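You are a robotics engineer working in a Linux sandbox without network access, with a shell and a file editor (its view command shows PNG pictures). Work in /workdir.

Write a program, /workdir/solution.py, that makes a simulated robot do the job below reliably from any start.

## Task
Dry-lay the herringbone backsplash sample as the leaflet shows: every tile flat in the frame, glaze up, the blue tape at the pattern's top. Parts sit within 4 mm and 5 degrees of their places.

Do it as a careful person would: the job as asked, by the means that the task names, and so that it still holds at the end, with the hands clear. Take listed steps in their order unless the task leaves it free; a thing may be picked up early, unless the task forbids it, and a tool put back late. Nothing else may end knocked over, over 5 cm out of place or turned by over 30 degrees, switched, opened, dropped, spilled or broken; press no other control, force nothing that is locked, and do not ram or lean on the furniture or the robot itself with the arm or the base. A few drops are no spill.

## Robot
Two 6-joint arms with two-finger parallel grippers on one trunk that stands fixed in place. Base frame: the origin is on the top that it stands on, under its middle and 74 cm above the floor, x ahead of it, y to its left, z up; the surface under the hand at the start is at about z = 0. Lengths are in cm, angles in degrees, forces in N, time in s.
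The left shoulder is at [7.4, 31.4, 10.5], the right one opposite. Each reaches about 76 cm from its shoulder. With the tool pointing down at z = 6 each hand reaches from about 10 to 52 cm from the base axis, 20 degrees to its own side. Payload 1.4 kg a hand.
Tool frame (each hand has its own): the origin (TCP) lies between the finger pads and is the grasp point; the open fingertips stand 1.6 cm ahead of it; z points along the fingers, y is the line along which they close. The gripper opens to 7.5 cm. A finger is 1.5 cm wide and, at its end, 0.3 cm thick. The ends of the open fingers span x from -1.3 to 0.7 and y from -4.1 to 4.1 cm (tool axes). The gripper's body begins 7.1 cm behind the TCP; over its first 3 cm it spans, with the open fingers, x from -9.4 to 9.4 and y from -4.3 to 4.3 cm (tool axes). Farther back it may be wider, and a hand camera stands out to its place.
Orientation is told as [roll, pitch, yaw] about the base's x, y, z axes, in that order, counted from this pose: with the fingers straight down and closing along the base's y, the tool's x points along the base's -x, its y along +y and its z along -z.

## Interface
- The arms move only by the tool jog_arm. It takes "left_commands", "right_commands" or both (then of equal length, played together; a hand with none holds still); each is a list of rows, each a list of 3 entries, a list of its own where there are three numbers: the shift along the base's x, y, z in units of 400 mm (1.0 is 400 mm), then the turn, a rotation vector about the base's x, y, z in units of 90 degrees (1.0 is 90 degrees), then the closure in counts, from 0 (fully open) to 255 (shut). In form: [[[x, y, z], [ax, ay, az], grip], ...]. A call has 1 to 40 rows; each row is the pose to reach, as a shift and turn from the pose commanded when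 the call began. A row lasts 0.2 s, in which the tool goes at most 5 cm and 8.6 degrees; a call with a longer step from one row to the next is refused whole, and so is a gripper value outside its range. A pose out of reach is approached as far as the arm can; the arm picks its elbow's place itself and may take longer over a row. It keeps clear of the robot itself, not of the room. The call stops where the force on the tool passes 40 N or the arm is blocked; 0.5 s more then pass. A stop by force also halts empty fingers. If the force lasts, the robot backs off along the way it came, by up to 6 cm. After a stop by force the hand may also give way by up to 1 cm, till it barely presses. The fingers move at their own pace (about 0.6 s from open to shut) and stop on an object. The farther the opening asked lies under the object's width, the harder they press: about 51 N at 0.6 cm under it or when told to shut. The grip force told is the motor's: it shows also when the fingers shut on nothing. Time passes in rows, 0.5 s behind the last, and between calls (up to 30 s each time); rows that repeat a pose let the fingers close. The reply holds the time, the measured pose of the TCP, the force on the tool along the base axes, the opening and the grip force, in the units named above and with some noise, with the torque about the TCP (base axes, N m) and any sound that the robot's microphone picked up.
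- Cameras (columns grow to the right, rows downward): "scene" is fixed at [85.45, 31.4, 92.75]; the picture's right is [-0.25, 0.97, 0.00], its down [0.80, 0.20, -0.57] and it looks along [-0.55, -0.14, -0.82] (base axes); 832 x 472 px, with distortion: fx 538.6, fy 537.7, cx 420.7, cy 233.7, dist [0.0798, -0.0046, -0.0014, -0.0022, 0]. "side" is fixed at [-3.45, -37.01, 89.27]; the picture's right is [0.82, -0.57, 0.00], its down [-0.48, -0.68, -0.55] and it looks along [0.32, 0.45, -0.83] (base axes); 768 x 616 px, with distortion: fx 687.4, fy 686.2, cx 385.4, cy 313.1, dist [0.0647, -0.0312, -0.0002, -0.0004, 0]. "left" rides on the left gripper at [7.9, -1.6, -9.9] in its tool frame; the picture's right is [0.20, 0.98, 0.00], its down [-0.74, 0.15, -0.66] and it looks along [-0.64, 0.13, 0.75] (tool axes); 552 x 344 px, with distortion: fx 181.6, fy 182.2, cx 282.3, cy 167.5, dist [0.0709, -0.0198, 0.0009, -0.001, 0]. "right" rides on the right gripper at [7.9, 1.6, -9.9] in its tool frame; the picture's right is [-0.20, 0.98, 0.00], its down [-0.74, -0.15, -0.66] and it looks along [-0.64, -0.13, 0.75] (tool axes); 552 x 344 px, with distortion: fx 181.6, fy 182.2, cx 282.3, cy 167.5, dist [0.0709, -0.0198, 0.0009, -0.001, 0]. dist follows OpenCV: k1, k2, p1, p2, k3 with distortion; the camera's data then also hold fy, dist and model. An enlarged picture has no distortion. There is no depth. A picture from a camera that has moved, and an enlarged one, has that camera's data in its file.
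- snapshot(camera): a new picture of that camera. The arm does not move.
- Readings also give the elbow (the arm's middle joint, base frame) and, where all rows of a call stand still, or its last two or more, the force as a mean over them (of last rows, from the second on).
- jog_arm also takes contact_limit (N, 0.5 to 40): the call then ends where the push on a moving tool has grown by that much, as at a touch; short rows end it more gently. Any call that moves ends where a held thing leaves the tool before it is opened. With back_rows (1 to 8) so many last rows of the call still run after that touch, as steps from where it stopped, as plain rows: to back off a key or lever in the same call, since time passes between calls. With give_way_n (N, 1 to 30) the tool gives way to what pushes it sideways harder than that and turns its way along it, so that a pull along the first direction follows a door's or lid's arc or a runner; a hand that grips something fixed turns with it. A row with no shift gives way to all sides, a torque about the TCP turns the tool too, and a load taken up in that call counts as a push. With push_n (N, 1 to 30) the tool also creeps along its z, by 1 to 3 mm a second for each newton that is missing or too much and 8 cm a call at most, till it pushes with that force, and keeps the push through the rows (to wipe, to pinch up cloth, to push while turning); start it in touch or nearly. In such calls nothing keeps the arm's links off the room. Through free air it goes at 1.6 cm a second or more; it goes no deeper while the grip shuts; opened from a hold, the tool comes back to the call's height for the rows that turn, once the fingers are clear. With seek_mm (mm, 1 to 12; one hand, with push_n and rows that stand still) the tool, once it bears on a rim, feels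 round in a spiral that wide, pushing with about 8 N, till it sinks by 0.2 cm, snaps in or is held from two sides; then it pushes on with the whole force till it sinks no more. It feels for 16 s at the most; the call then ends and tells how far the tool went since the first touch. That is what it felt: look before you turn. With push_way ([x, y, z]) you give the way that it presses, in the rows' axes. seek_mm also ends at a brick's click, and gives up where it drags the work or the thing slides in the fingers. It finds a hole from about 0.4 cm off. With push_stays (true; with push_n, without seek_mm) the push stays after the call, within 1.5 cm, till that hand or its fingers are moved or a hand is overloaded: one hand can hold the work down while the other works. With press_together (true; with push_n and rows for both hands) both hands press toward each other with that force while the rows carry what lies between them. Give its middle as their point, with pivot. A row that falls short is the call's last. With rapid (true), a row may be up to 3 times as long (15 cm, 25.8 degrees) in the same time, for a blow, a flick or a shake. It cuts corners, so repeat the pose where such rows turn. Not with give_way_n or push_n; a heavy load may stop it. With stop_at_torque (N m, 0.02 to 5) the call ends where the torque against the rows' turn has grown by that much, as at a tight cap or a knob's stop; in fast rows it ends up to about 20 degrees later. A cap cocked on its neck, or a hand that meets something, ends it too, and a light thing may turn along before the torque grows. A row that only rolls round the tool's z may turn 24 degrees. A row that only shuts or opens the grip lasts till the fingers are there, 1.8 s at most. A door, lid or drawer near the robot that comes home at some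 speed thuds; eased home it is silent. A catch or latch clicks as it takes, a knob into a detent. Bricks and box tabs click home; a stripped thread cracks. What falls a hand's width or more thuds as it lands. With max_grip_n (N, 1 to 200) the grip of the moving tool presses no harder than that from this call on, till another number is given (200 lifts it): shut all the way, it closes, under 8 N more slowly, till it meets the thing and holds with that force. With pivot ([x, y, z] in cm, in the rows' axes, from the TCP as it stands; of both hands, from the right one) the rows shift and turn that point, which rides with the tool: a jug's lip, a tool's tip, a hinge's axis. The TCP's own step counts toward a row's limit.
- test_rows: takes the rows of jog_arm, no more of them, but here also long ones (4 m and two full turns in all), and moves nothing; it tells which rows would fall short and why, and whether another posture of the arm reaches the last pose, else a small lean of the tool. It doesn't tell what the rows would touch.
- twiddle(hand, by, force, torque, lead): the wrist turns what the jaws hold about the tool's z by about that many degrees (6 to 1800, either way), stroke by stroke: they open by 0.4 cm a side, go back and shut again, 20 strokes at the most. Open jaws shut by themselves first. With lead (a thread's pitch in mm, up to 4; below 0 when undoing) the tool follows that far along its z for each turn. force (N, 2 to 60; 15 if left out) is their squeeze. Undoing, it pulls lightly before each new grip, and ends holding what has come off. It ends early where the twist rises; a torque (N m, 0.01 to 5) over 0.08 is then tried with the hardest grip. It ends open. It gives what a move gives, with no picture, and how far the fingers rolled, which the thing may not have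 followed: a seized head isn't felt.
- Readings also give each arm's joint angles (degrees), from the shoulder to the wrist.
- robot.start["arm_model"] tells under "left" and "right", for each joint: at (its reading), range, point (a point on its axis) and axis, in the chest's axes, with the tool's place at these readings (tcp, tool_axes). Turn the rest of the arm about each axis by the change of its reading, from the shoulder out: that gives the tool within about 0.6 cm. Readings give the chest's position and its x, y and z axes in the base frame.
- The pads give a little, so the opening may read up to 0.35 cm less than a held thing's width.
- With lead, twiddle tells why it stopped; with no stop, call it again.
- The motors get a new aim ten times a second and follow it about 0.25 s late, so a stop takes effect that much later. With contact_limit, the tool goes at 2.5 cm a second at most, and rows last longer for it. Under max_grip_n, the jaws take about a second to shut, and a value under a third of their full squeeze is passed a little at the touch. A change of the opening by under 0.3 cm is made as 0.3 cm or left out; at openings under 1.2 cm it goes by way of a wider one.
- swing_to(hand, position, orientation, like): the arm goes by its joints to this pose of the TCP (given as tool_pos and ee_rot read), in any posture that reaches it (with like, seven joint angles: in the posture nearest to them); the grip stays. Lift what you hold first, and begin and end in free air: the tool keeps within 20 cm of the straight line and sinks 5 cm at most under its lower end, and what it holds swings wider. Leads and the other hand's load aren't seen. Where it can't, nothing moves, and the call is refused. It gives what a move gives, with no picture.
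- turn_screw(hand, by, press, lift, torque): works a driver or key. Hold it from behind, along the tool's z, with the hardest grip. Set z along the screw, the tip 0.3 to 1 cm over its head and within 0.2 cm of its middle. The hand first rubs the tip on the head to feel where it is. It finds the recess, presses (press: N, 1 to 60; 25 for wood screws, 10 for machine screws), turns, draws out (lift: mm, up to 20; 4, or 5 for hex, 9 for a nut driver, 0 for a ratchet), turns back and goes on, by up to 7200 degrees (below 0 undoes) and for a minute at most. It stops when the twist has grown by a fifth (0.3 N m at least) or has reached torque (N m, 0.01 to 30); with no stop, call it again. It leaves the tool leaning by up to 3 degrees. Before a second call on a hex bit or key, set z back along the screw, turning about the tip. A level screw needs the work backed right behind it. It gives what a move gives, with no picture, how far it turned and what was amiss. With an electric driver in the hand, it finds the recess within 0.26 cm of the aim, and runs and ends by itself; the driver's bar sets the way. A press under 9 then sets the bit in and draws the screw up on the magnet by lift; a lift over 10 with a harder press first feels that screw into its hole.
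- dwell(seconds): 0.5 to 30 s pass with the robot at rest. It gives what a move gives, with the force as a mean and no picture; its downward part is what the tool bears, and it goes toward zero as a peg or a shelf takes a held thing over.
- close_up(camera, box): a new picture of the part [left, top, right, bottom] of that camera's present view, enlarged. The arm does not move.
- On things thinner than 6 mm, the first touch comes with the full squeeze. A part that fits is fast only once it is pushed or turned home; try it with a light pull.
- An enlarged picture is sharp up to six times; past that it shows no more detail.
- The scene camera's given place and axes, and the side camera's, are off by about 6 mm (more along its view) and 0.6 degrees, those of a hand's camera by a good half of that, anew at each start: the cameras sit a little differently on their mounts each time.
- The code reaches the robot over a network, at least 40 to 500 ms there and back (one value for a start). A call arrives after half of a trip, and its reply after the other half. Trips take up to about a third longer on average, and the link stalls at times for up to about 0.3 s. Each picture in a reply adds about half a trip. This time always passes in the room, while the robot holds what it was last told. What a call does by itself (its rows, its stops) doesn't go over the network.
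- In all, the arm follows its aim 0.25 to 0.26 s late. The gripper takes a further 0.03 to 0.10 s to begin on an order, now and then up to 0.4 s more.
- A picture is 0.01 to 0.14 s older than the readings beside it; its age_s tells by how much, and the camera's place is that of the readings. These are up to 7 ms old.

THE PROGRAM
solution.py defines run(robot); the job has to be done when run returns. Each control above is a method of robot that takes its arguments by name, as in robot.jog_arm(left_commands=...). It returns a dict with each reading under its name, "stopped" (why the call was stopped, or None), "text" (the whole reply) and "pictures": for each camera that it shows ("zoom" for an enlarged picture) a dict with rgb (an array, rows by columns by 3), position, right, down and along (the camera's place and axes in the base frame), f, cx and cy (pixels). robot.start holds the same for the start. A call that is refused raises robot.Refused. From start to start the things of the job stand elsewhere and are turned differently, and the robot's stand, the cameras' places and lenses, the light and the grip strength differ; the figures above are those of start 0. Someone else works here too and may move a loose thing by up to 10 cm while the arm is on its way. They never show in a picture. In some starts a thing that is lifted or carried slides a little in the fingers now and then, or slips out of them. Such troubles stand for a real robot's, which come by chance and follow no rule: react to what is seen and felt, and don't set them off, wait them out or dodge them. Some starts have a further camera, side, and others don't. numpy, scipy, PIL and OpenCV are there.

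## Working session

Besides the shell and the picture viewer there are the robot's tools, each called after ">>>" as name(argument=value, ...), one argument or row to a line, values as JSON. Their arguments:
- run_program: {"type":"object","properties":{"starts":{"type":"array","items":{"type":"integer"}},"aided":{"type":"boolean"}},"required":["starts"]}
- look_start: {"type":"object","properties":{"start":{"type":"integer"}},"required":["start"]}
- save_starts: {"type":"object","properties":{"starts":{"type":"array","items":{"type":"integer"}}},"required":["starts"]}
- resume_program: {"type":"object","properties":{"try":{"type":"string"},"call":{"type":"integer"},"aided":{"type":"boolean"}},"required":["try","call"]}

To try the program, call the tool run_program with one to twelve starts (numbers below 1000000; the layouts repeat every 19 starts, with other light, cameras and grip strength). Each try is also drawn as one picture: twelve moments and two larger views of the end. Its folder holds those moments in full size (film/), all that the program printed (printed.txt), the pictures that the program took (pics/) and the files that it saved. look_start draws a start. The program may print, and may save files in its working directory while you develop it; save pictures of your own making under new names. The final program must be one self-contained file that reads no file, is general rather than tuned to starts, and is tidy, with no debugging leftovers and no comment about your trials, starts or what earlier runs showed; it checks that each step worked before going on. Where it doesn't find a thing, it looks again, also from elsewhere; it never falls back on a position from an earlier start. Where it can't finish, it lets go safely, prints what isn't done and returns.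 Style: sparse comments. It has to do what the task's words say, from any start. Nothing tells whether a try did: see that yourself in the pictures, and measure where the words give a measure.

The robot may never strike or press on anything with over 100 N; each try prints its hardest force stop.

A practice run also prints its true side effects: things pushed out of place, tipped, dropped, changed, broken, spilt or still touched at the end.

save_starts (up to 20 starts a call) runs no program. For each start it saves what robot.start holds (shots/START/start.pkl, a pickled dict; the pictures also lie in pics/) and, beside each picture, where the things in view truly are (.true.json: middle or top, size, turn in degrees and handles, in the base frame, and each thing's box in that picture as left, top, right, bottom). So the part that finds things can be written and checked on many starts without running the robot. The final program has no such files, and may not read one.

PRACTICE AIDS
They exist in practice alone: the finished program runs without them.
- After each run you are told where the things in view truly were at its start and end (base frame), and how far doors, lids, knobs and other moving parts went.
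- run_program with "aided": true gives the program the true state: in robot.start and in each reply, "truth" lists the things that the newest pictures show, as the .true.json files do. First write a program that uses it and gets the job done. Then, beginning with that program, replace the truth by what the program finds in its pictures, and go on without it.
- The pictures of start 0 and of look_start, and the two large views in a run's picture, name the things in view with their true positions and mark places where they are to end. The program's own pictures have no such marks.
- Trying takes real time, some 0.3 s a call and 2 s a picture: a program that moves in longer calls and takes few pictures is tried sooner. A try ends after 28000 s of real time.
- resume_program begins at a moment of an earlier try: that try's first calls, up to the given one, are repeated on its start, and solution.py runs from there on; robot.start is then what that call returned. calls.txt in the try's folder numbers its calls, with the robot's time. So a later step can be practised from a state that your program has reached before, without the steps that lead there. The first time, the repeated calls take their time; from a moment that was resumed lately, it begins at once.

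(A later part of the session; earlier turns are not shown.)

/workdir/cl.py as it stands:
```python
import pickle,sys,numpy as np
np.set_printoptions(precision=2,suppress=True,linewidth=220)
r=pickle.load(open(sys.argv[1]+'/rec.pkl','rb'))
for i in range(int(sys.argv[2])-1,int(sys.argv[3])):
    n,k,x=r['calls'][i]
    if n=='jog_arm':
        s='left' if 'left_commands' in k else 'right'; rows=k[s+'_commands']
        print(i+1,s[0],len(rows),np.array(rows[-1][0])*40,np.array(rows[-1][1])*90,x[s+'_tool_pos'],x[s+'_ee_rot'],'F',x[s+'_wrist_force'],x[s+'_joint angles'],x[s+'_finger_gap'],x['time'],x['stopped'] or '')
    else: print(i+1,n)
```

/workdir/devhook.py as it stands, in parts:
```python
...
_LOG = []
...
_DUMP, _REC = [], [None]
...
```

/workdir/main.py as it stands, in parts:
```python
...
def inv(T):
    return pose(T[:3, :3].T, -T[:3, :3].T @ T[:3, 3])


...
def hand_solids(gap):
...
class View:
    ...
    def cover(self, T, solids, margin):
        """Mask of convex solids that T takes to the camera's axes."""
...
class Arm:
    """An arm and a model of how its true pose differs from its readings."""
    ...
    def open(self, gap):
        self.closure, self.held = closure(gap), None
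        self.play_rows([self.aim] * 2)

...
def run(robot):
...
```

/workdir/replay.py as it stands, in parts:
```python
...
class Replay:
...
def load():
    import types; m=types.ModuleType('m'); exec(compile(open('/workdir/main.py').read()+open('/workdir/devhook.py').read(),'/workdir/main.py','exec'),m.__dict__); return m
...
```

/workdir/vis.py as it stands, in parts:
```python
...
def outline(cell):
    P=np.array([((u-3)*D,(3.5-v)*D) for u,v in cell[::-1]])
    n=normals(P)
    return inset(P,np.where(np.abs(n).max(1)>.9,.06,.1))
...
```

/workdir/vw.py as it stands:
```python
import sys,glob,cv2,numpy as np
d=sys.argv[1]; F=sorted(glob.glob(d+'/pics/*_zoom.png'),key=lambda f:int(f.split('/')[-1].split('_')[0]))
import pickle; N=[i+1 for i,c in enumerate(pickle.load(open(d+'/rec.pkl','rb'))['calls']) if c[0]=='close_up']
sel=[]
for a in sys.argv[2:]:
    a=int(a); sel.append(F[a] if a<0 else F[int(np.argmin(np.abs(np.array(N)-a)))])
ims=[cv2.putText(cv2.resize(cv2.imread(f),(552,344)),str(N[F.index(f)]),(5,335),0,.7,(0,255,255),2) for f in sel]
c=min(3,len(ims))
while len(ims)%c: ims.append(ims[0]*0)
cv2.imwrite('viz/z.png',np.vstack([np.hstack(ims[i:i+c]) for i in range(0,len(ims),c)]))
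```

```bash
cd /workdir && python cl.py runs/024_start17 134 148 && python cl.py runs/024_start17 272 284 && python vw.py runs/024_start17 138 140 163 186 274 292 && python - <<'E'
import pickle,numpy as np
r=pickle.load(open('runs/024_start17/rec.pkl','rb'))
for i,c in enumerate(r['calls']):
    if 130<i<300 and c[2].get('truth'):
        for t in c[2]['truth']:
            if t['name'].endswith('tile') and t['centre'][0]>46 and t['centre'][1]>46: print(i+1,t['centre'],t['size'],t['yaw'],t['tilt'])
print([t for t in r['start']['truth'] if 'tile' not in t['name']])
E
```

```text
134 close_up
135 l 2 [0. 0. 0.] [0. 0. 0.] [45.82, 50.87, 10.48] [-2.4, 0.7, 130.9] F [-1.3, -0.3, -1.1] [-33.3, 37.5, 0.0, 59.5, 80.5, 89.6, 97.5] 0.0 284.3 
136 l 20 [ 6.36  2.23 -0.12] [ 22.89  -4.84 -91.44] [52.21, 53.2, 10.31] [-5.1, -20.2, 39.0] F [5.8, 4.2, 1.6] [-27.9, 54.3, 0.0, 30.1, 74.8, 88.8, 10.4] 0.0 289.4 
137 l 5 [ 0.87  0.63 -0.01] [ 4.12 -0.33 -9.63] [53.09, 53.71, 10.29] [-1.5, -22.8, 28.3] F [3.3, 2.3, 1.2] [-27.2, 55.7, 0.0, 27.6, 73.9, 88.9, 1.0] 0.0 291.3 
138 close_up
139 l 6 [-1.87 -1.19 -3.83] [-2.72  5.43 -0.14] [51.13, 52.46, 6.56] [-1.4, -16.6, 27.7] F [-5.5, -1.6, -1.3] [-26.9, 52.3, 0.0, 42.0, 69.1, 88.9, 0.8] 0.0 294.0 
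140 close_up
141 l 5 [ 0.31  0.2  -1.6 ] [-0.   -0.01 -0.  ] [51.47, 52.69, 4.94] [-1.5, -16.5, 27.8] F [0.8, -0.2, 0.6] [-27.0, 53.2, 0.0, 43.9, 66.3, 88.8, 0.8] 0.0 296.5 
142 l 5 [-0.02  0.02 -0.04] [0.09 0.01 0.06] [51.49, 52.74, 4.97] [-1.4, -16.6, 28.0] F [-2.9, -2.4, -0.3] [-27.0, 53.2, 0.0, 43.8, 66.3, 88.9, 1.0] 0.0 298.4 
143 l 5 [-0.02  0.   -0.05] [ 0.03  0.02 -0.03] [51.39, 52.7, 4.78] [-1.2, -16.4, 27.8] F [-2.8, -1.7, -1.8] [-26.9, 53.0, 0.0, 44.7, 65.8, 89.0, 0.8] 0.0 300.4 
144 l 5 [0.02 0.02 0.03] [ 0.   -0.08  0.02] [51.43, 52.77, 4.85] [-1.2, -16.6, 27.9] F [8.7, 4.7, 1.1] [-27.0, 52.9, 0.0, 44.8, 65.7, 89.0, 0.9] 0.0 302.3 
145 l 20 [-4.02 -0.77 -1.14] [0.03 0.06 0.04] [47.39, 51.97, 3.69] [-1.4, -16.5, 28.0] F [7.5, 3.6, 0.1] [-28.4, 40.5, 0.0, 69.1, 53.8, 88.4, -0.5] 0.0 307.2 
146 l 7 [-1.67 -0.44 -0.01] [0.01 0.03 0.  ] [45.73, 51.6, 3.61] [-1.3, -16.5, 27.9] F [-0.7, -0.8, -0.3] [-29.0, 36.4, 0.0, 76.1, 51.0, 88.4, -1.0] 0.0 309.6 
147 l 4 [-0.02  0.04  2.91] [-0.13 -0.03 -0.05] [45.77, 51.62, 6.43] [-1.2, -16.6, 27.9] F [-0.2, -0.1, -1.2] [-29.0, 35.7, 0.0, 70.9, 56.8, 88.4, -1.1] 0.0 311.2 
148 l 2 [0. 0. 0.] [0. 0. 0.] [45.76, 51.61, 6.61] [-1.2, -16.8, 27.9] F [-1.8, -1.5, -1.6] [-29.0, 35.6, 0.0, 70.7, 57.0, 88.5, -1.1] 0.99 312.7 
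272 close_up
273 l 6 [-1.88 -1.04 -4.16] [-2.81  5.39 -0.13] [50.58, 53.42, 6.2] [-1.4, -16.6, 28.8] F [-3.9, -1.6, -2.2] [-28.2, 51.8, 0.0, 43.7, 67.9, 88.7, 0.6] 0.0 606.5 
274 close_up
275 l 5 [ 0.34  0.25 -1.51] [ 0.01 -0.    0.  ] [50.87, 53.69, 4.69] [-1.2, -16.7, 28.9] F [1.8, 0.6, 0.8] [-28.2, 52.5, 0.0, 45.8, 65.0, 89.0, 0.7] 0.0 609.0 
276 l 5 [ 0.03 -0.03  0.03] [-0.04  0.02 -0.06] [51.04, 53.65, 4.86] [-1.4, -16.8, 28.9] F [-4.5, -2.5, -0.2] [-28.1, 52.9, 0.0, 44.7, 65.6, 88.8, 0.8] 0.0 610.9 
277 l 5 [-0.04 -0.02 -0.04] [ 0.    0.1  -0.04] [50.96, 53.51, 4.73] [-1.2, -16.3, 28.8] F [2.4, 1.2, 0.7] [-28.0, 53.0, 0.0, 44.7, 65.9, 89.0, 0.7] 0.0 612.8 
278 l 5 [-0.01  0.04  0.01] [ 0.03 -0.12 -0.02] [50.88, 53.6, 4.75] [-1.3, -16.6, 28.8] F [2.4, 0.5, 0.6] [-28.2, 52.5, 0.0, 45.6, 65.3, 88.9, 0.6] 0.0 614.7 
279 l 20 [-4.04 -0.96 -1.04] [0.06 0.08 0.09] [47.55, 52.94, 3.94] [-1.5, -18.5, 28.9] F [5.0, 2.2, 3.8] [-29.5, 39.9, 0.0, 69.8, 51.8, 88.3, -0.5] 0.0 619.6 
280 l 7 [-1.67 -0.44 -0.01] [0.02 0.03 0.  ] [46.0, 52.55, 3.94] [-1.6, -18.5, 28.9] F [4.4, 1.2, 3.1] [-30.0, 36.0, 0.0, 76.3, 49.2, 88.1, -1.0] 0.0 621.9 
281 swing_to
282 l 5 [ 0.11 -0.04  3.06] [ 0.19 -0.35 -0.  ] [46.08, 52.44, 6.93] [-1.6, -18.6, 28.8] F [0.0, 0.0, -0.8] [-29.9, 35.3, 0.0, 70.7, 55.4, 88.1, -1.0] 0.0 624.9 
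283 l 2 [0. 0. 0.] [0. 0. 0.] [46.1, 52.55, 6.99] [-1.6, -18.7, 28.9] F [-1.8, -1.7, -1.0] [-30.0, 35.3, 0.0, 70.4, 55.6, 88.0, -1.0] 0.99 626.5 
284 l 20 [ 0.2  -3.42  3.25] [  12.2    17.43 -103.28] [46.36, 49.1, 10.29] [2.0, -0.9, -76.0] F [-5.3, -2.1, -2.4] [-20.1, 37.8, 0.0, 59.3, 81.1, 88.9, -96.0] 0.99 631.8 
132 [52.9, 51.2, 0.9] [7.1, 3.6, 1.0] -68.0 20
133 [52.9, 51.2, 0.9] [7.1, 3.6, 1.0] -68.0 20
134 [52.9, 51.2, 0.9] [7.1, 3.6, 1.0] -68.0 20
135 [52.9, 51.2, 0.9] [7.1, 3.6, 1.0] -68.0 20
136 [52.9, 51.2, 0.9] [7.1, 3.6, 1.0] -68.0 20
137 [52.9, 51.2, 0.9] [7.1, 3.6, 1.0] -68.0 20
138 [52.9, 51.2, 0.9] [7.1, 3.6, 1.0] -68.0 20
139 [52.9, 51.2, 0.9] [7.1, 3.6, 1.0] -68.0 20
140 [52.9, 51.2, 0.9] [7.1, 3.6, 1.0] -68.0 20
141 [52.9, 51.2, 0.9] [7.1, 3.6, 1.0] -68.0 20
142 [52.9, 51.2, 0.9] [7.1, 3.6, 1.0] -68.0 20
143 [52.9, 51.2, 0.9] [7.1, 3.6, 1.0] -68.0 20
144 [52.9, 51.2, 0.9] [7.1, 3.6, 1.0] -68.0 20
145 [52.9, 51.3, 0.9] [7.1, 3.6, 1.0] -64.0 19
146 [52.9, 51.3, 0.9] [7.1, 3.6, 1.0] -64.0 19
147 [52.9, 51.3, 0.9] [7.1, 3.6, 1.0] -64.0 19
148 [52.9, 51.3, 0.9] [7.1, 3.6, 1.0] -64.0 19
149 [52.9, 51.3, 0.9] [7.1, 3.6, 1.0] -64.0 19
150 [52.9, 51.3, 0.9] [7.1, 3.6, 1.0] -64.0 19
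151 [52.9, 51.3, 0.9] [7.1, 3.6, 1.0] -64.0 19
152 [52.9, 51.3, 0.9] [7.1, 3.6, 1.0] -64.0 19
153 [52.9, 51.3, 0.9] [7.1, 3.6, 1.0] -64.0 19
154 [52.9, 51.3, 0.9] [7.1, 3.6, 1.0] -64.0 19
155 [52.9, 51.3, 0.9] [7.1, 3.6, 1.0] -64.0 19
156 [52.9, 51.3, 0.9] [7.1, 3.6, 1.0] -64.0 19
157 [52.9, 51.3, 0.9] [7.1, 3.6, 1.0] -64.0 19
158 [52.9, 51.3, 0.9] [7.1, 3.6, 1.0] -64.0 19
159 [52.9, 51.3, 0.9] [7.1, 3.6, 1.0] -64.0 19
160 [52.9, 51.3, 0.9] [7.1, 3.6, 1.0] -64.0 19
161 [52.9, 51.3, 0.9] [7.1, 3.6, 1.0] -64.0 19
162 [52.9, 51.3, 0.9] [7.1, 3.6, 1.0] -64.0 19
163 [52.9, 51.3, 0.9] [7.1, 3.6, 1.0] -64.0 19
164 [52.9, 51.3, 0.9] [7.1, 3.6, 1.0] -64.0 19
165 [52.9, 51.3, 0.9] [7.1, 3.6, 1.0] -64.0 19
166 [52.9, 51.3, 0.9] [7.1, 3.6, 1.0] -64.0 19
167 [52.9, 51.3, 0.9] [7.1, 3.6, 1.0] -64.0 19
168 [52.8, 51.5, 0.9] [7.1, 3.6, 1.0] -60.0 20
169 [52.8, 51.5, 0.9] [7.1, 3.6, 1.0] -60.0 20
170 [52.8, 51.5, 0.9] [7.1, 3.6, 1.0] -60.0 20
171 [52.8, 51.5, 0.9] [7.1, 3.6, 1.0] -60.0 20
172 [52.8, 51.5, 0.9] [7.1, 3.6, 1.0] -60.0 20
173 [52.8, 51.5, 0.9] [7.1, 3.6, 1.0] -60.0 20
174 [52.8, 51.5, 0.9] [7.1, 3.6, 1.0] -60.0 20
175 [52.8, 51.5, 0.9] [7.1, 3.6, 1.0] -60.0 20
176 [52.8, 51.5, 0.9] [7.1, 3.6, 1.0] -60.0 20
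177 [52.8, 51.5, 0.9] [7.1, 3.6, 1.0] -60.0 20
178 [52.8, 51.5, 0.9] [7.1, 3.6, 1.0] -60.0 20
179 [52.8, 51.5, 0.9] [7.1, 3.6, 1.0] -60.0 20
180 [52.8, 51.5, 0.9] [7.1, 3.6, 1.0] -60.0 20
181 [52.8, 51.5, 0.9] [7.1, 3.6, 1.0] -60.0 20
182 [52.8, 51.5, 0.9] [7.1, 3.6, 1.0] -60.0 20
183 [52.8, 51.5, 0.9] [7.1, 3.6, 1.0] -60.0 20
184 [52.8, 51.5, 0.9] [7.1, 3.6, 1.0] -60.0 20
185 [52.8, 51.5, 0.9] [7.1, 3.6, 1.0] -60.0 20
186 [52.8, 51.5, 0.9] [7.1, 3.6, 1.0] -60.0 20
187 [52.8, 51.5, 0.9] [7.1, 3.6, 1.0] -60.0 20
188 [52.8, 51.5, 0.9] [7.1, 3.6, 1.0] -60.0 20
189 [52.8, 51.5, 0.9] [7.1, 3.6, 1.0] -60.0 20
190 [52.7, 51.5, 0.9] [7.1, 3.6, 1.0] -56.0 20
191 [52.7, 51.5, 0.9] [7.1, 3.6, 1.0] -56.0 20
192 [52.7, 51.5, 0.9] [7.1, 3.6, 1.0] -56.0 20
193 [52.7, 51.5, 0.9] [7.1, 3.6, 1.0] -56.0 20
194 [52.7, 51.5, 0.9] [7.1, 3.6, 1.0] -56.0 20
195 [52.7, 51.5, 0.9] [7.1, 3.6, 1.0] -56.0 20
196 [52.7, 51.5, 0.9] [7.1, 3.6, 1.0] -56.0 20
197 [52.7, 51.5, 0.9] [7.1, 3.6, 1.0] -56.0 20
198 [52.7, 51.5, 0.9] [7.1, 3.6, 1.0] -56.0 20
199 [52.7, 51.5, 0.9] [7.1, 3.6, 1.0] -56.0 20
200 [52.7, 51.5, 0.9] [7.1, 3.6, 1.0] -56.0 20
201 [52.7, 51.5, 0.9] [7.1, 3.6, 1.0] -56.0 20
202 [52.7, 51.5, 0.9] [7.1, 3.6, 1.0] -56.0 20
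203 [52.7, 51.5, 0.9] [7.1, 3.6, 1.0] -56.0 20
204 [52.7, 51.5, 0.9] [7.1, 3.6, 1.0] -56.0 20
205 [52.7, 51.5, 0.9] [7.1, 3.6, 1.0] -56.0 20
206 [52.7, 51.5, 0.9] [7.1, 3.6, 1.0] -56.0 20
207 [52.7, 51.5, 0.9] [7.1, 3.6, 1.0] -56.0 20
208 [52.7, 51.5, 0.9] [7.1, 3.6, 1.0] -56.0 20
209 [52.7, 51.5, 0.9] [7.1, 3.6, 1.0] -56.0 20
210 [52.7, 51.5, 0.9] [7.1, 3.6, 1.0] -56.0 20
211 [52.7, 51.5, 0.9] [7.1, 3.6, 1.0] -56.0 20
212 [52.7, 51.5, 0.9] [7.1, 3.6, 1.0] -56.0 20
213 [52.6, 51.9, 0.9] [7.1, 3.6, 1.0] -49.0 20
214 [52.6, 51.9, 0.9] [7.1, 3.6, 1.0] -49.0 20
215 [52.6, 51.9, 0.9] [7.1, 3.6, 1.0] -49.0 20
216 [52.6, 51.9, 0.9] [7.1, 3.6, 1.0] -49.0 20
217 [52.6, 51.9, 0.9] [7.1, 3.6, 1.0] -49.0 20
218 [52.6, 51.9, 0.9] [7.1, 3.6, 1.0] -49.0 20
219 [52.6, 51.9, 0.9] [7.1, 3.6, 1.0] -49.0 20
220 [52.6, 51.9, 0.9] [7.1, 3.6, 1.0] -49.0 20
221 [52.6, 51.9, 0.9] [7.1, 3.6, 1.0] -49.0 20
222 [52.6, 51.9, 0.9] [7.1, 3.6, 1.0] -49.0 20
223 [52.6, 51.9, 0.9] [7.1, 3.6, 1.0] -49.0 20
224 [52.6, 51.9, 0.9] [7.1, 3.6, 1.0] -49.0 20
225 [52.6, 51.9, 0.9] [7.1, 3.6, 1.0] -49.0 20
226 [52.6, 51.9, 0.9] [7.1, 3.6, 1.0] -49.0 20
227 [52.6, 51.9, 0.9] [7.1, 3.6, 1.0] -49.0 20
228 [52.6, 51.9, 0.9] [7.1, 3.6, 1.0] -49.0 20
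229 [52.6, 51.9, 0.9] [7.1, 3.6, 1.0] -49.0 20
230 [52.6, 51.9, 0.9] [7.1, 3.6, 1.0] -49.0 20
231 [52.6, 51.9, 0.9] [7.1, 3.6, 1.0] -49.0 20
232 [52.6, 51.9, 0.9] [7.1, 3.6, 1.0] -49.0 20
233 [52.6, 51.9, 0.9] [7.1, 3.6, 1.0] -49.0 20
234 [52.6, 51.9, 0.9] [7.1, 3.6, 1.0] -49.0 20
235 [52.6, 51.9, 0.9] [7.1, 3.6, 1.0] -49.0 20
236 [52.6, 52.3, 0.9] [7.1, 3.6, 1.0] -44.0 21
237 [52.6, 52.3, 0.9] [7.1, 3.6, 1.0] -44.0 21
238 [52.6, 52.3, 0.9] [7.1, 3.6, 1.0] -44.0 21
239 [52.6, 52.3, 0.9] [7.1, 3.6, 1.0] -44.0 21
240 [52.6, 52.3, 0.9] [7.1, 3.6, 1.0] -44.0 21
241 [52.6, 52.3, 0.9] [7.1, 3.6, 1.0] -44.0 21
242 [52.6, 52.3, 0.9] [7.1, 3.6, 1.0] -44.0 21
243 [52.6, 52.3, 0.9] [7.1, 3.6, 1.0] -44.0 21
244 [52.6, 52.3, 0.9] [7.1, 3.6, 1.0] -44.0 21
245 [52.6, 52.3, 0.9] [7.1, 3.6, 1.0] -44.0 21
246 [52.6, 52.3, 0.9] [7.1, 3.6, 1.0] -44.0 21
247 [52.6, 52.3, 0.9] [7.1, 3.6, 1.0] -44.0 21
248 [52.6, 52.3, 0.9] [7.1, 3.6, 1.0] -44.0 21
249 [52.6, 52.3, 0.9] [7.1, 3.6, 1.0] -44.0 21
250 [52.6, 52.3, 0.9] [7.1, 3.6, 1.0] -44.0 21
251 [52.6, 52.3, 0.9] [7.1, 3.6, 1.0] -44.0 21
252 [52.6, 52.3, 0.9] [7.1, 3.6, 1.0] -44.0 21
253 [52.6, 52.3, 0.9] [7.1, 3.6, 1.0] -44.0 21
254 [52.6, 52.3, 0.9] [7.1, 3.6, 1.0] -44.0 21
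255 [52.6, 52.3, 0.9] [7.1, 3.6, 1.0] -44.0 21
256 [52.6, 52.9, 0.9] [7.1, 3.6, 1.0] -36.0 23
257 [52.6, 52.9, 0.9] [7.1, 3.6, 1.0] -36.0 23
258 [52.6, 52.9, 0.9] [7.1, 3.6, 1.0] -36.0 23
259 [52.6, 52.9, 0.9] [7.1, 3.6, 1.0] -36.0 23
260 [52.6, 52.9, 0.9] [7.1, 3.6, 1.0] -36.0 23
261 [52.6, 52.9, 0.9] [7.1, 3.6, 1.0] -36.0 23
262 [52.6, 52.9, 0.9] [7.1, 3.6, 1.0] -36.0 23
263 [52.6, 52.9, 0.9] [7.1, 3.6, 1.0] -36.0 23
264 [52.6, 52.9, 0.9] [7.1, 3.6, 1.0] -36.0 23
265 [52.6, 52.9, 0.9] [7.1, 3.6, 1.0] -36.0 23
266 [52.6, 52.9, 0.9] [7.1, 3.6, 1.0] -36.0 23
267 [52.6, 52.9, 0.9] [7.1, 3.6, 1.0] -36.0 23
268 [52.6, 52.9, 0.9] [7.1, 3.6, 1.0] -36.0 23
269 [52.6, 52.9, 0.9] [7.1, 3.6, 1.0] -36.0 23
270 [52.6, 52.9, 0.9] [7.1, 3.6, 1.0] -36.0 23
271 [52.6, 52.9, 0.9] [7.1, 3.6, 1.0] -36.0 23
272 [52.6, 52.9, 0.9] [7.1, 3.6, 1.0] -36.0 23
273 [52.6, 52.9, 0.9] [7.1, 3.6, 1.0] -36.0 23
274 [52.6, 52.9, 0.9] [7.1, 3.6, 1.0] -36.0 23
275 [52.6, 52.9, 0.9] [7.1, 3.6, 1.0] -36.0 23
276 [52.6, 52.9, 0.9] [7.1, 3.6, 1.0] -36.0 23
277 [52.6, 52.9, 0.9] [7.1, 3.6, 1.0] -36.0 23
278 [52.6, 52.9, 0.9] [7.1, 3.6, 1.0] -36.0 23
279 [49.7, 52.1, 1.4] [7.1, 3.6, 1.0] -34.0 0
280 [48.2, 51.7, 1.4] [7.1, 3.6, 1.0] -34.0 0
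281 [48.2, 51.7, 1.4] [7.1, 3.6, 1.0] -34.0 0
282 [48.2, 51.7, 1.4] [7.1, 3.6, 1.0] -34.0 0
283 [48.2, 51.7, 1.4] [7.1, 3.6, 1.0] -34.0 0
284 [48.2, 51.7, 1.4] [7.1, 3.6, 1.0] -34.0 0
285 [48.2, 51.7, 1.4] [7.1, 3.6, 1.0] -34.0 0
286 [48.2, 51.7, 1.4] [7.1, 3.6, 1.0] -34.0 0
287 [48.2, 51.7, 1.4] [7.1, 3.6, 1.0] -34.0 0
288 [48.2, 51.7, 1.4] [7.1, 3.6, 1.0] -34.0 0
289 [48.2, 51.7, 1.4] [7.1, 3.6, 1.0] -34.0 0
290 [48.2, 51.7, 1.4] [7.1, 3.6, 1.0] -34.0 0
291 [48.2, 51.7, 1.4] [7.1, 3.6, 1.0] -34.0 0
292 [48.2, 51.7, 1.4] [7.1, 3.6, 1.0] -34.0 0
293 [48.2, 51.7, 1.4] [7.1, 3.6, 1.0] -34.0 0
294 [48.2, 51.7, 1.4] [7.1, 3.6, 1.0] -34.0 0
295 [48.2, 51.7, 1.4] [7.1, 3.6, 1.0] -34.0 0
296 [48.2, 51.7, 1.4] [7.1, 3.6, 1.0] -34.0 0
297 [48.2, 51.7, 1.4] [7.1, 3.6, 1.0] -34.0 0
298 [48.2, 51.7, 1.4] [7.1, 3.6, 1.0] -34.0 0
299 [48.2, 51.7, 1.4] [7.1, 3.6, 1.0] -34.0 0
300 [48.2, 51.7, 1.4] [7.1, 3.6, 1.0] -34.0 0
[]
```

View /workdir/viz/z.png

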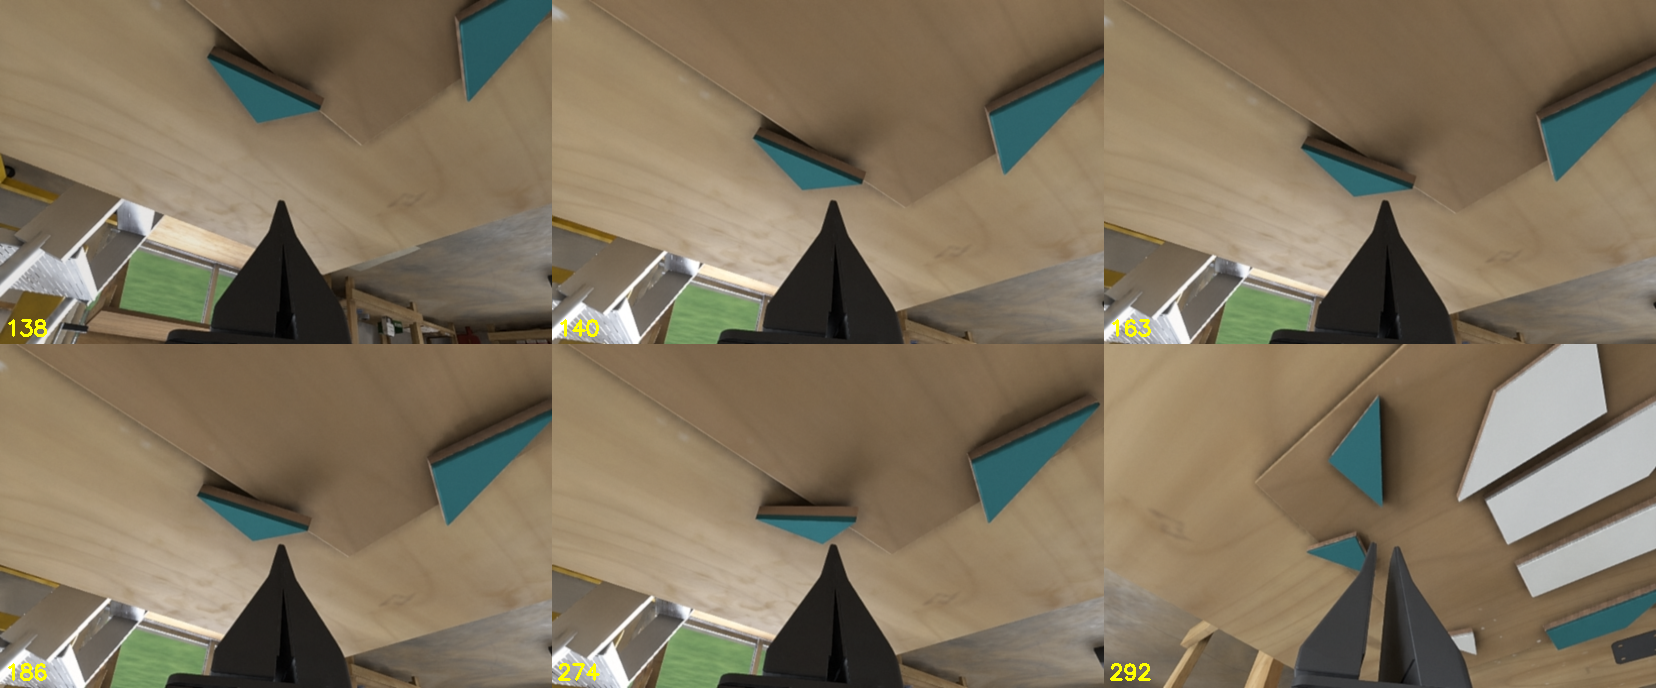

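```bash
cd /workdir && awk '$1>=200 && $1<=320' runs/024_start12/log.txt | cut -c1-150 | grep -v "^[0-9]* locate" | head -90; python vw.py runs/024_start12 219 222 224 226 228 230
```

```text
201 recognise [((1.04), 11, (1.89))]
201 settle 1.0 True -0.18 [20.45  7.04  1.89] [-0.  0.] [ 0.05  0.04 -0.01 -0.   -0.01 -0.31]
203 settle 1.0 True -0.08 [20.44  7.01  1.89] [-0.  0.] [-0.01 -0.03  0.   -0.    0.    0.04]
207 grip right 3.2 3.33 57.5 short 0.02
208 held 1.0 tip [ 0.   -0.02  0.45] rpy [ 0.04  0.63 -0.17]
211 held 1.0 tip [-0.   -0.03  0.48] rpy [-0.    1.24 -0.12]
211 steer [-0.12 -0.08  2.29  0.57 -0.13  0.36] 0.16 slid 0.07 F 0.3
211 shift [-0.04  0.    0.   -0.   -0.    0.  ]
215 held 1.0 tip [-0.01 -0.04  0.48] rpy [ 0.03  0.92 -0.07]
215 steer [ 0.01  0.1   1.38 -0.31  0.14  0.2 ] 0.1 slid 0.02 F 0.4
217 held 1.0 tip [-0.01 -0.04  0.47] rpy [ 0.04  0.72 -0.01]
217 steer [-0.02 -0.06  1.23 -0.17  0.01  0.16] 0.07 slid 0.02 F -1.1
219 held 1.0 tip [0.18 0.   0.32] rpy [-0.03 -0.35 -0.16]
219 steer [ 0.04  0.12  0.38 -1.23 -0.15 -0.04] 0.13 slid 0.29 F 0.2
222 held 1.0 tip [-0.   -0.04  0.47] rpy [ 0.02  0.84 -0.05]
222 steer [-0.03 -0.2   1.44  1.14  0.31  0.21] 0.21 slid 0.29 F 1.9
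224 held 1.0 tip [-0.01 -0.04  0.48] rpy [ 0.04  0.75 -0.01]
224 steer [-0.07 -0.04  1.29  0.06  0.    0.05] 0.08 slid 0.01 F -2.0
226 held 0.94 tip [0.17 0.   0.33] rpy [-0.03 -0.3  -0.16]
226 steer [ 0.03  0.14  0.45 -0.95 -0.28 -0.12] 0.15 slid 0.28 F 0.7
230 held 1.0 tip [-0.   -0.04  0.47] rpy [ 0.02  0.89 -0.07]
230 steer [-0.08 -0.21  1.38  1.13  0.1   0.02] 0.23 slid 0.28 F -0.2
232 held 1.0 tip [-0.01 -0.04  0.48] rpy [ 0.03  0.89 -0.05]
232 steer [ 0.02 -0.    1.36  0.18  0.05  0.21] 0.03 slid 0.01 F 1.2
234 held 0.94 tip [0.17 0.   0.32] rpy [-0.03 -0.37 -0.12]
234 steer [-0.04  0.17  0.41 -1.   -0.12  0.15] 0.18 slid 0.3 F 0.7
235 TROUBLE it doesn't go in
236 stage [ 40.45 -26.96   3.53] 100.0
239 held 1.0 tip [ 0.03 -0.04  0.43] rpy [ 0.04  0.71 -0.04]
241 held 1.0 tip [ 0.04 -0.04  0.43] rpy [ 0.03  0.74 -0.07]
241 staged -0.01 0.01
262 final teal top right corner 1.0 [ 0.   -0.09] 0.1 -0.0 0.04
262 final teal top left corner 0.99 [-0.07 -0.08] 0.11 -0.11 0.05
262 PICK white top triangle right [ 40.45 -26.96   3.53] True
265 recognise [((1.01), 11, (3.45))]
265 settle 1.0 True -0.27 [ 40.4  -27.11   3.52] [-0. -0.] [-0.05 -0.15 -0.01  0.02 -0.   -0.31]
267 settle 1.0 True -0.21 [ 40.39 -27.06   3.51] [-0. -0.] [-0.01  0.05 -0.01  0.   -0.    0.08]
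270 grip right 3.2 3.33 58.5 short 0.03
271 held 1.0 tip [ 0.02 -0.04  0.44] rpy [ 0.04  0.37 -0.08]
275 held 0.97 tip [-0.02 -0.03  0.48] rpy [-0.    0.72 -0.01]
275 steer [-0.08 -0.1   2.23  0.35 -0.12  0.03] 0.13 slid 0.07 F 0.0
275 shift [-0.04  0.    0.   -0.   -0.    0.  ]
277 held 1.0 tip [-0.03 -0.04  0.49] rpy [ 0.04  0.53 -0.07]
277 steer [-0.02  0.11  1.34 -0.39  0.21  0.2 ] 0.12 slid 0.02 F 1.6
282 held 1.0 tip [-0.03 -0.04  0.49] rpy [ 0.03  0.58 -0.08]
282 steer [ 0.    0.01  1.36 -0.01 -0.05  0.12] 0.01 slid 0.01 F -0.2
284 held 0.94 tip [0.17 0.01 0.33] rpy [ 0.01 -0.57 -0.23]
284 steer [ 0.08  0.09  0.48 -1.13 -0.09 -0.07] 0.12 slid 0.31 F 0.7
287 held 1.0 tip [-0.04 -0.03  0.5 ] rpy [ 0.02  0.71 -0.13]
287 steer [ 0.01 -0.24  1.52  1.    0.29  0.12] 0.24 slid 0.33 F 0.6
289 held 1.0 tip [-0.03 -0.04  0.49] rpy [ 0.04  0.46 -0.02]
289 steer [-0.06  0.02  1.33 -0.05  0.15  0.33] 0.08 slid 0.03 F -0.2
291 held 0.97 tip [0.19 0.01 0.3 ] rpy [ 0.01 -0.79 -0.23]
291 steer [-0.01  0.14  0.27 -1.21 -0.24 -0.23] 0.15 slid 0.35 F -0.1
295 held 1.0 tip [-0.02 -0.04  0.48] rpy [ 0.03  0.4  -0.04]
295 steer [-0.06 -0.28  1.58  0.88  0.15 -0.01] 0.29 slid 0.33 F 0.5
297 held 1.0 tip [-0.03 -0.04  0.5 ] rpy [ 0.04  0.56 -0.06]
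297 steer [-0.02 -0.03  1.3   0.57  0.11  0.02] 0.04 slid 0.03 F -1.5
299 held 0.97 tip [0.17 0.01 0.32] rpy [ 0.01 -0.52 -0.24]
299 steer [ 0.03  0.17  0.4  -0.42 -0.19 -0.17] 0.18 slid 0.32 F 0.1
300 TROUBLE it doesn't go in
301 stage [ 30.45 -30.98   3.53] 60.0
305 held 1.0 tip [-0.01 -0.03  0.46] rpy [0.02 0.51 0.02]
307 held 0.94 tip [0.15 0.   0.34] rpy [ 0.01 -0.61 -0.15]
307 staged 0.03 0.26
```

View /workdir/viz/z.png

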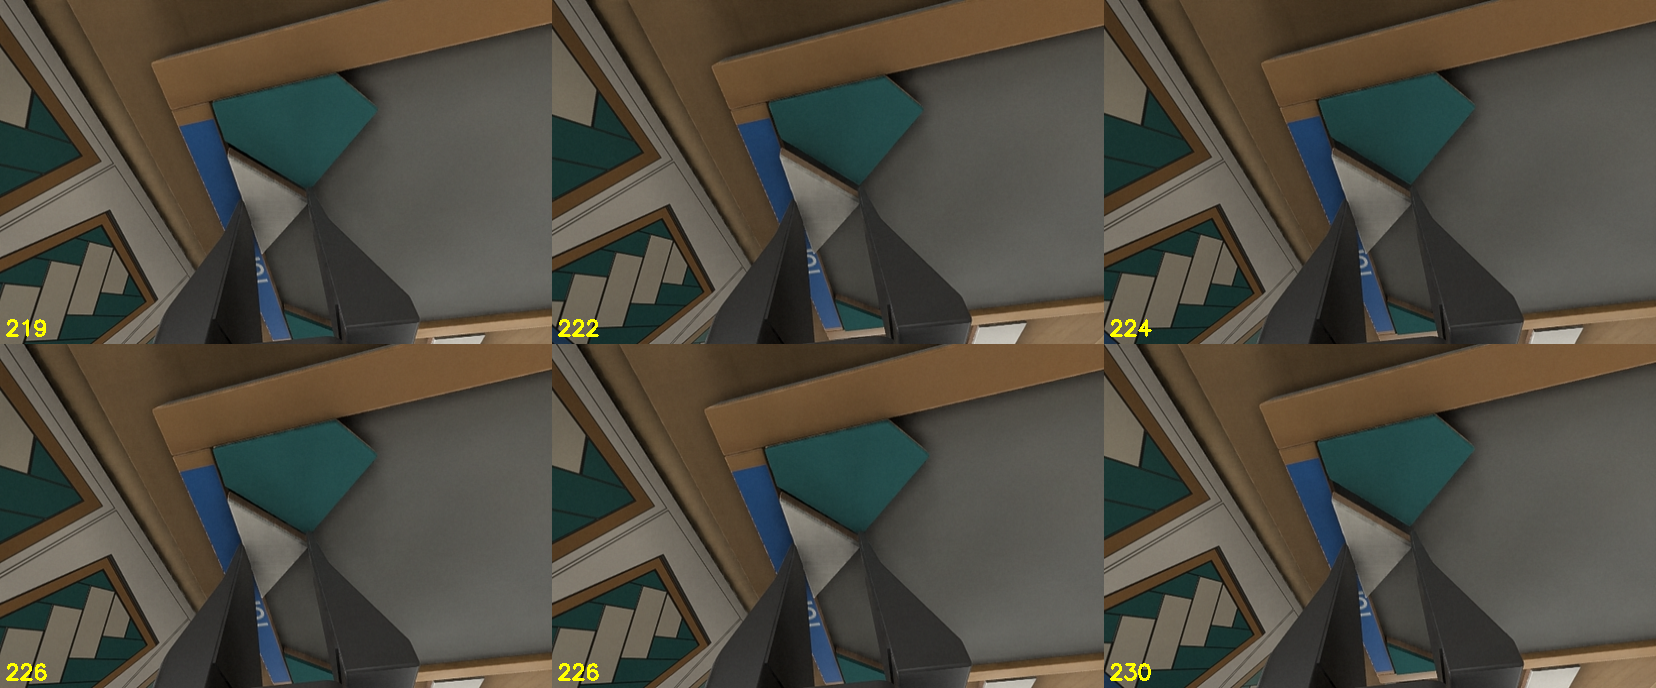

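```bash
cd /workdir && cat > zz.py <<'E'
import sys,glob,cv2,numpy as np,pickle
d=sys.argv[1]; box=list(map(float,sys.argv[2].split(',')))
F=sorted(glob.glob(d+'/pics/*_zoom.png'),key=lambda f:int(f.split('/')[-1].split('_')[0]))
N=[i+1 for i,c in enumerate(pickle.load(open(d+'/rec.pkl','rb'))['calls']) if c[0]=='close_up']
ims=[]
for a in sys.argv[3:]:
    k=int(np.argmin(np.abs(np.array(N)-int(a)))); im=cv2.imread(F[k]); h,w=im.shape[:2]
    c=im[int(box[1]*h):int(box[3]*h),int(box[0]*w):int(box[2]*w)]
    ims.append(cv2.putText(cv2.resize(c,(520,int(520*c.shape[0]/c.shape[1])),interpolation=cv2.INTER_CUBIC),str(N[k]),(5,20),0,.7,(0,255,255),2))
c=min(3,len(ims))
while len(ims)%c: ims.append(ims[0]*0)
cv2.imwrite('viz/z.png',np.vstack([np.hstack(ims[i:i+c]) for i in range(0,len(ims),c)]))
print(h,w)
E
python zz.py runs/024_start12 .38,.38,.6,.76 217 219 222; grep -c . runs/024_start12/log.txt; cat t_slid.py
```

```text
347 552
523
import glob,re,sys,numpy as np
for d in sorted(sum([glob.glob('/workdir/runs/'+a+'*') for a in sys.argv[1:]],[])):
    try: L=open(d+'/log.txt').read().split('\n')
    except Exception: continue
    ev=[]; prev=None; n=0
    for l in L:
        w=l.split()
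        if len(w)>1 and w[1]=='grip': prev=None; n+=1
        if len(w)>1 and w[1]=='held':
            v=np.array([float(x) for x in re.findall(r'-?\d+\.?\d*(?:e-?\d+)?',l.split('tip')[1])])
            if prev is not None and len(v)==6:
                dv=v-prev; dv[3:]=(dv[3:]+180)%360-180
                if np.abs(dv[:3]).max()>.15 or np.abs(dv[3:]).max()>2: ev.append((w[0],dv.round(1).tolist()))
            prev=v if len(v)==6 else None
    print(d[14:],n,'grips',len(ev),ev[:4])
```

View /workdir/viz/z.png

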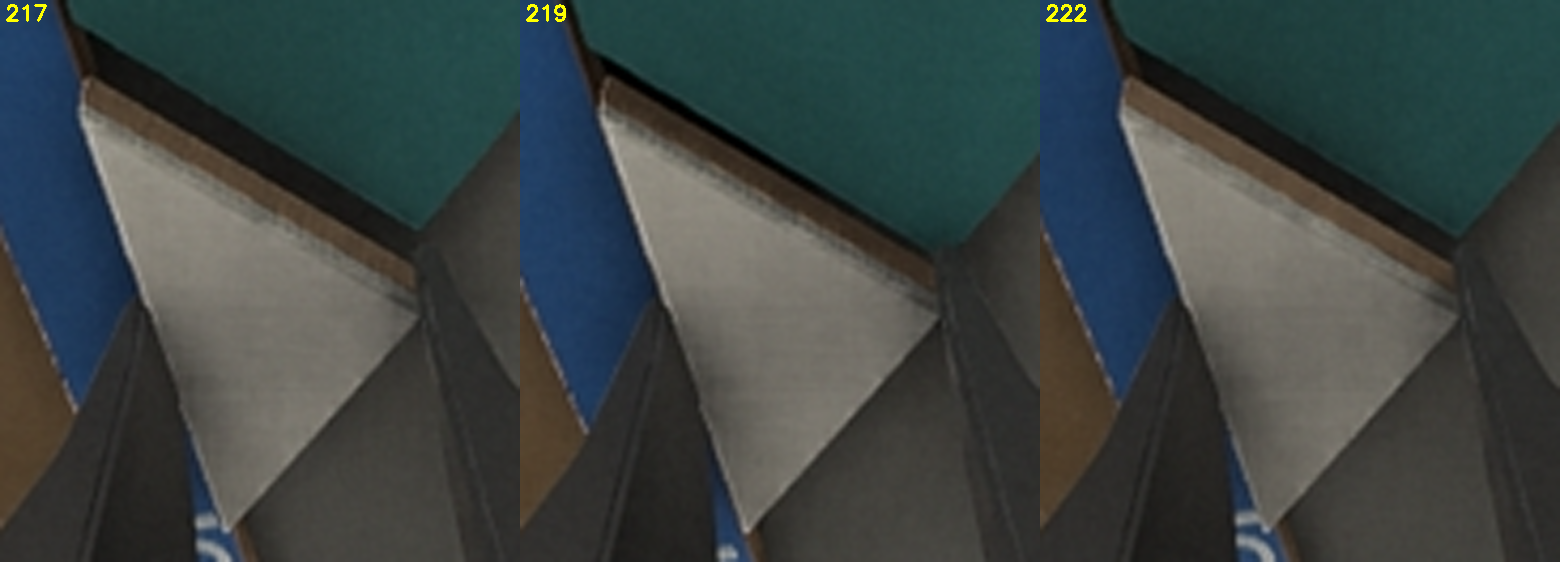

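```bash
cd /workdir && cat replay.py && cat st.py && df -h . | tail -1 && du -sh runs
```

```text
import pickle,glob,sys,cv2,numpy as np
class End(BaseException): pass
class Replay:
    replay=True
    class Refused(Exception): pass
    def __init__(s,d,stop=None):
        r=pickle.load(open(d+'/rec.pkl','rb')); s.start,s.calls,s.i,s.k,s.stop=r['start'],r['calls'],0,0,stop
        s.files=sorted(glob.glob(d+'/pics/*_zoom.png'),key=lambda f:int(f.split('/')[-1].split('_')[0]))
    def __getattr__(s,name):
        def call(**kw):
            if s.i>=len(s.calls) or s.i==s.stop: raise End()
            n,k,r=s.calls[s.i]
            if n!=name:
                if name=='close_up':
                    s.i+=1; return call(**kw)
                return dict(s.last)
            s.i+=1; r=dict(r)
            if n=='close_up':
                r['pictures']={'zoom':dict(r['pictures']['zoom'],rgb=cv2.imread(s.files[s.k])[...,::-1])}; s.k+=1
            elif n=='jog_arm': s.last=r
            return r
        return call
def load():
    import types; m=types.ModuleType('m'); exec(compile(open('/workdir/main.py').read()+open('/workdir/devhook.py').read(),'/workdir/main.py','exec'),m.__dict__); return m
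if __name__=='__main__':
    m=load()
    try: m.run(Replay(sys.argv[1],int(sys.argv[2]) if len(sys.argv)>2 else None))
    except End: pass
    print('\n'.join(m._LOG))
"""restore a Job as at the end of a run's survey"""
import pickle,sys,numpy as np
from replay import load
m=load()
def job(run):
    r=pickle.load(open(run+'/rec.pkl','rb')); d=r['dump'][0]
    class R: start=r['start']
    j=m.Job(R); fr=m.Body(d['frame'],m.frame_edges())
    j.arms.sort(key=lambda arm: m.norm(arm.foot - fr.T[:2, 3]))
    j.bench=m.Bench(fr,j.places)
    for a,(f,mt) in zip(j.arms,d['arms']): a.faults,a.mount,a.obstacles=f,mt,j.bench.clear
    for c,ar,T,o in d['loose']:
        sh=next(p.shape for p in j.places if p.shape.outline.shape==o.shape and np.allclose(p.shape.outline,o) and p.shape.colour==c)
        t=m.Tile(sh,T); t.flat=T[2,2]>.999; j.bench.loose.append(t)
    return j
if __name__=='__main__':
    for run in sys.argv[1:]:
        j=job(run); print(run,j.bench.frame.T[:2,3],np.degrees(m.yaw_of(j.bench.frame.T)).round(), np.degrees(j.arms[0].faults[:10]).round(1), j.arms[0].faults[12:15].round(1))
        for p in j.places:
            out=[]
            for pitch in (0,5,10):
                for g in p.shape.grasps(m.PINCH,pitch):
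                    out.append((len(j.goals(p,g,3)),len(j.goals(p,g,0))))
            print('  %-26s'%p.name,out)
/dev/vda        252G  4.6G   77G   6% /
3.0G	runs
```

```bash
cd /workdir && mkdir -p held && cat > t_collect.py <<'E'
import sys,pickle,numpy as np,copy
from replay import *
def go(run):
    m=load(); out=[]; grip=[0]
    oh,os_=m.Arm.hold,m.Arm.see_held
    def hold(s,t): grip[0]+=1; oh(s,t)
    def see(s):
        v,sl=os_(s); h=s.held
        hand=v.cover(m.inv(s.mount),m.hand_solids(s.gap),.02)
        out.append(dict(n=len(m._REC[0].calls),grip=grip[0],rgb=v.rgb.astype(np.uint8),f=v.f,centre=v.centre,hand=np.packbits(hand),mount=s.mount,T=h.T,anchor=h.anchor,slack=h.slack,colour=h.shape.colour,outline=h.shape.outline[:,:2]))
        return v,sl
    m.Arm.hold,m.Arm.see_held=hold,see
    try: m.run(Replay(run))
    except End: pass
    pickle.dump(out,open('held/'+run.split('/')[-1]+'.pkl','wb')); print(run,len(out),m._LOG[-2][:80],flush=True)
for r in sys.argv[1:]: go(r)
E
export OMP_NUM_THREADS=1 OPENBLAS_NUM_THREADS=1
(timeout 560 python t_collect.py runs/024_start{11,12,14,15,16} runs/023_start{0,7} > /tmp/a.txt 2>&1 &) ; timeout 560 python t_collect.py runs/024_start{17,18,25,29} runs/023_start{9,20,23,24} > /tmp/b.txt 2>&1; sleep 5; cat /tmp/a.txt /tmp/b.txt | cut -c1-140
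```

```text
Every tile is laid and checked.
runs/024_start11 98 668 final teal bottom right corner 0.97 [0.08 0.08] 0.14 -0.06 0.1
Every tile is laid and checked.
runs/024_start12 119 706 final teal bottom right corner 1.0 [ 0.01 -0.21] 0.24 -0.07 0.05
Every tile is laid and checked.
runs/024_start14 89 681 final teal bottom right corner 1.0 [0.1  0.01] 0.12 -0.02 0.02
Every tile is laid and checked.
runs/024_start15 92 667 final teal bottom right corner 1.0 [ 0.26 -0.09] 0.28 -0.03 0.06
Every tile is laid and checked.
runs/024_start16 82 638 final teal bottom right corner 1.0 [ 0.14 -0.07] 0.16 -0.04 0.01
Every tile is laid and checked.
runs/023_start0 79 535 final teal bottom right corner 1.0 [ 0.14 -0.03] 0.15 -0.05 0.01
Every tile is laid and checked.
runs/024_start17 86 719 final teal bottom right corner 1.0 [ 0.05 -0.1 ] 0.12 -0.04 0.02
Every tile is laid and checked.
runs/024_start18 92 568 final teal bottom right corner 1.0 [ 0.08 -0.07] 0.13 -0.1 0.08
Every tile is laid and checked.
runs/024_start25 107 714 final teal bottom right corner 1.0 [-0.13 -0.19] 0.25 -0.06 0.02
Every tile is laid and checked.
runs/024_start29 80 547 final teal bottom right corner 1.0 [ 0.1 -0.1] 0.14 -0.06 -0.0
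Every tile is laid and checked.
runs/023_start9 84 548 final teal bottom right corner 1.0 [ 0.16 -0.13] 0.21 -0.05 0.04
Every tile is laid and checked.
runs/023_start20 81 532 final teal bottom right corner 1.0 [0.18 0.03] 0.19 -0.04 0.0
Every tile is laid and checked.
runs/023_start23 86 562 final teal bottom right corner 1.0 [-0.01 -0.19] 0.24 -0.15 0.08
Every tile is laid and checked.
runs/023_start24 96 668 final teal bottom right corner 1.0 [ 0.16 -0.01] 0.17 -0.04 0.03
```

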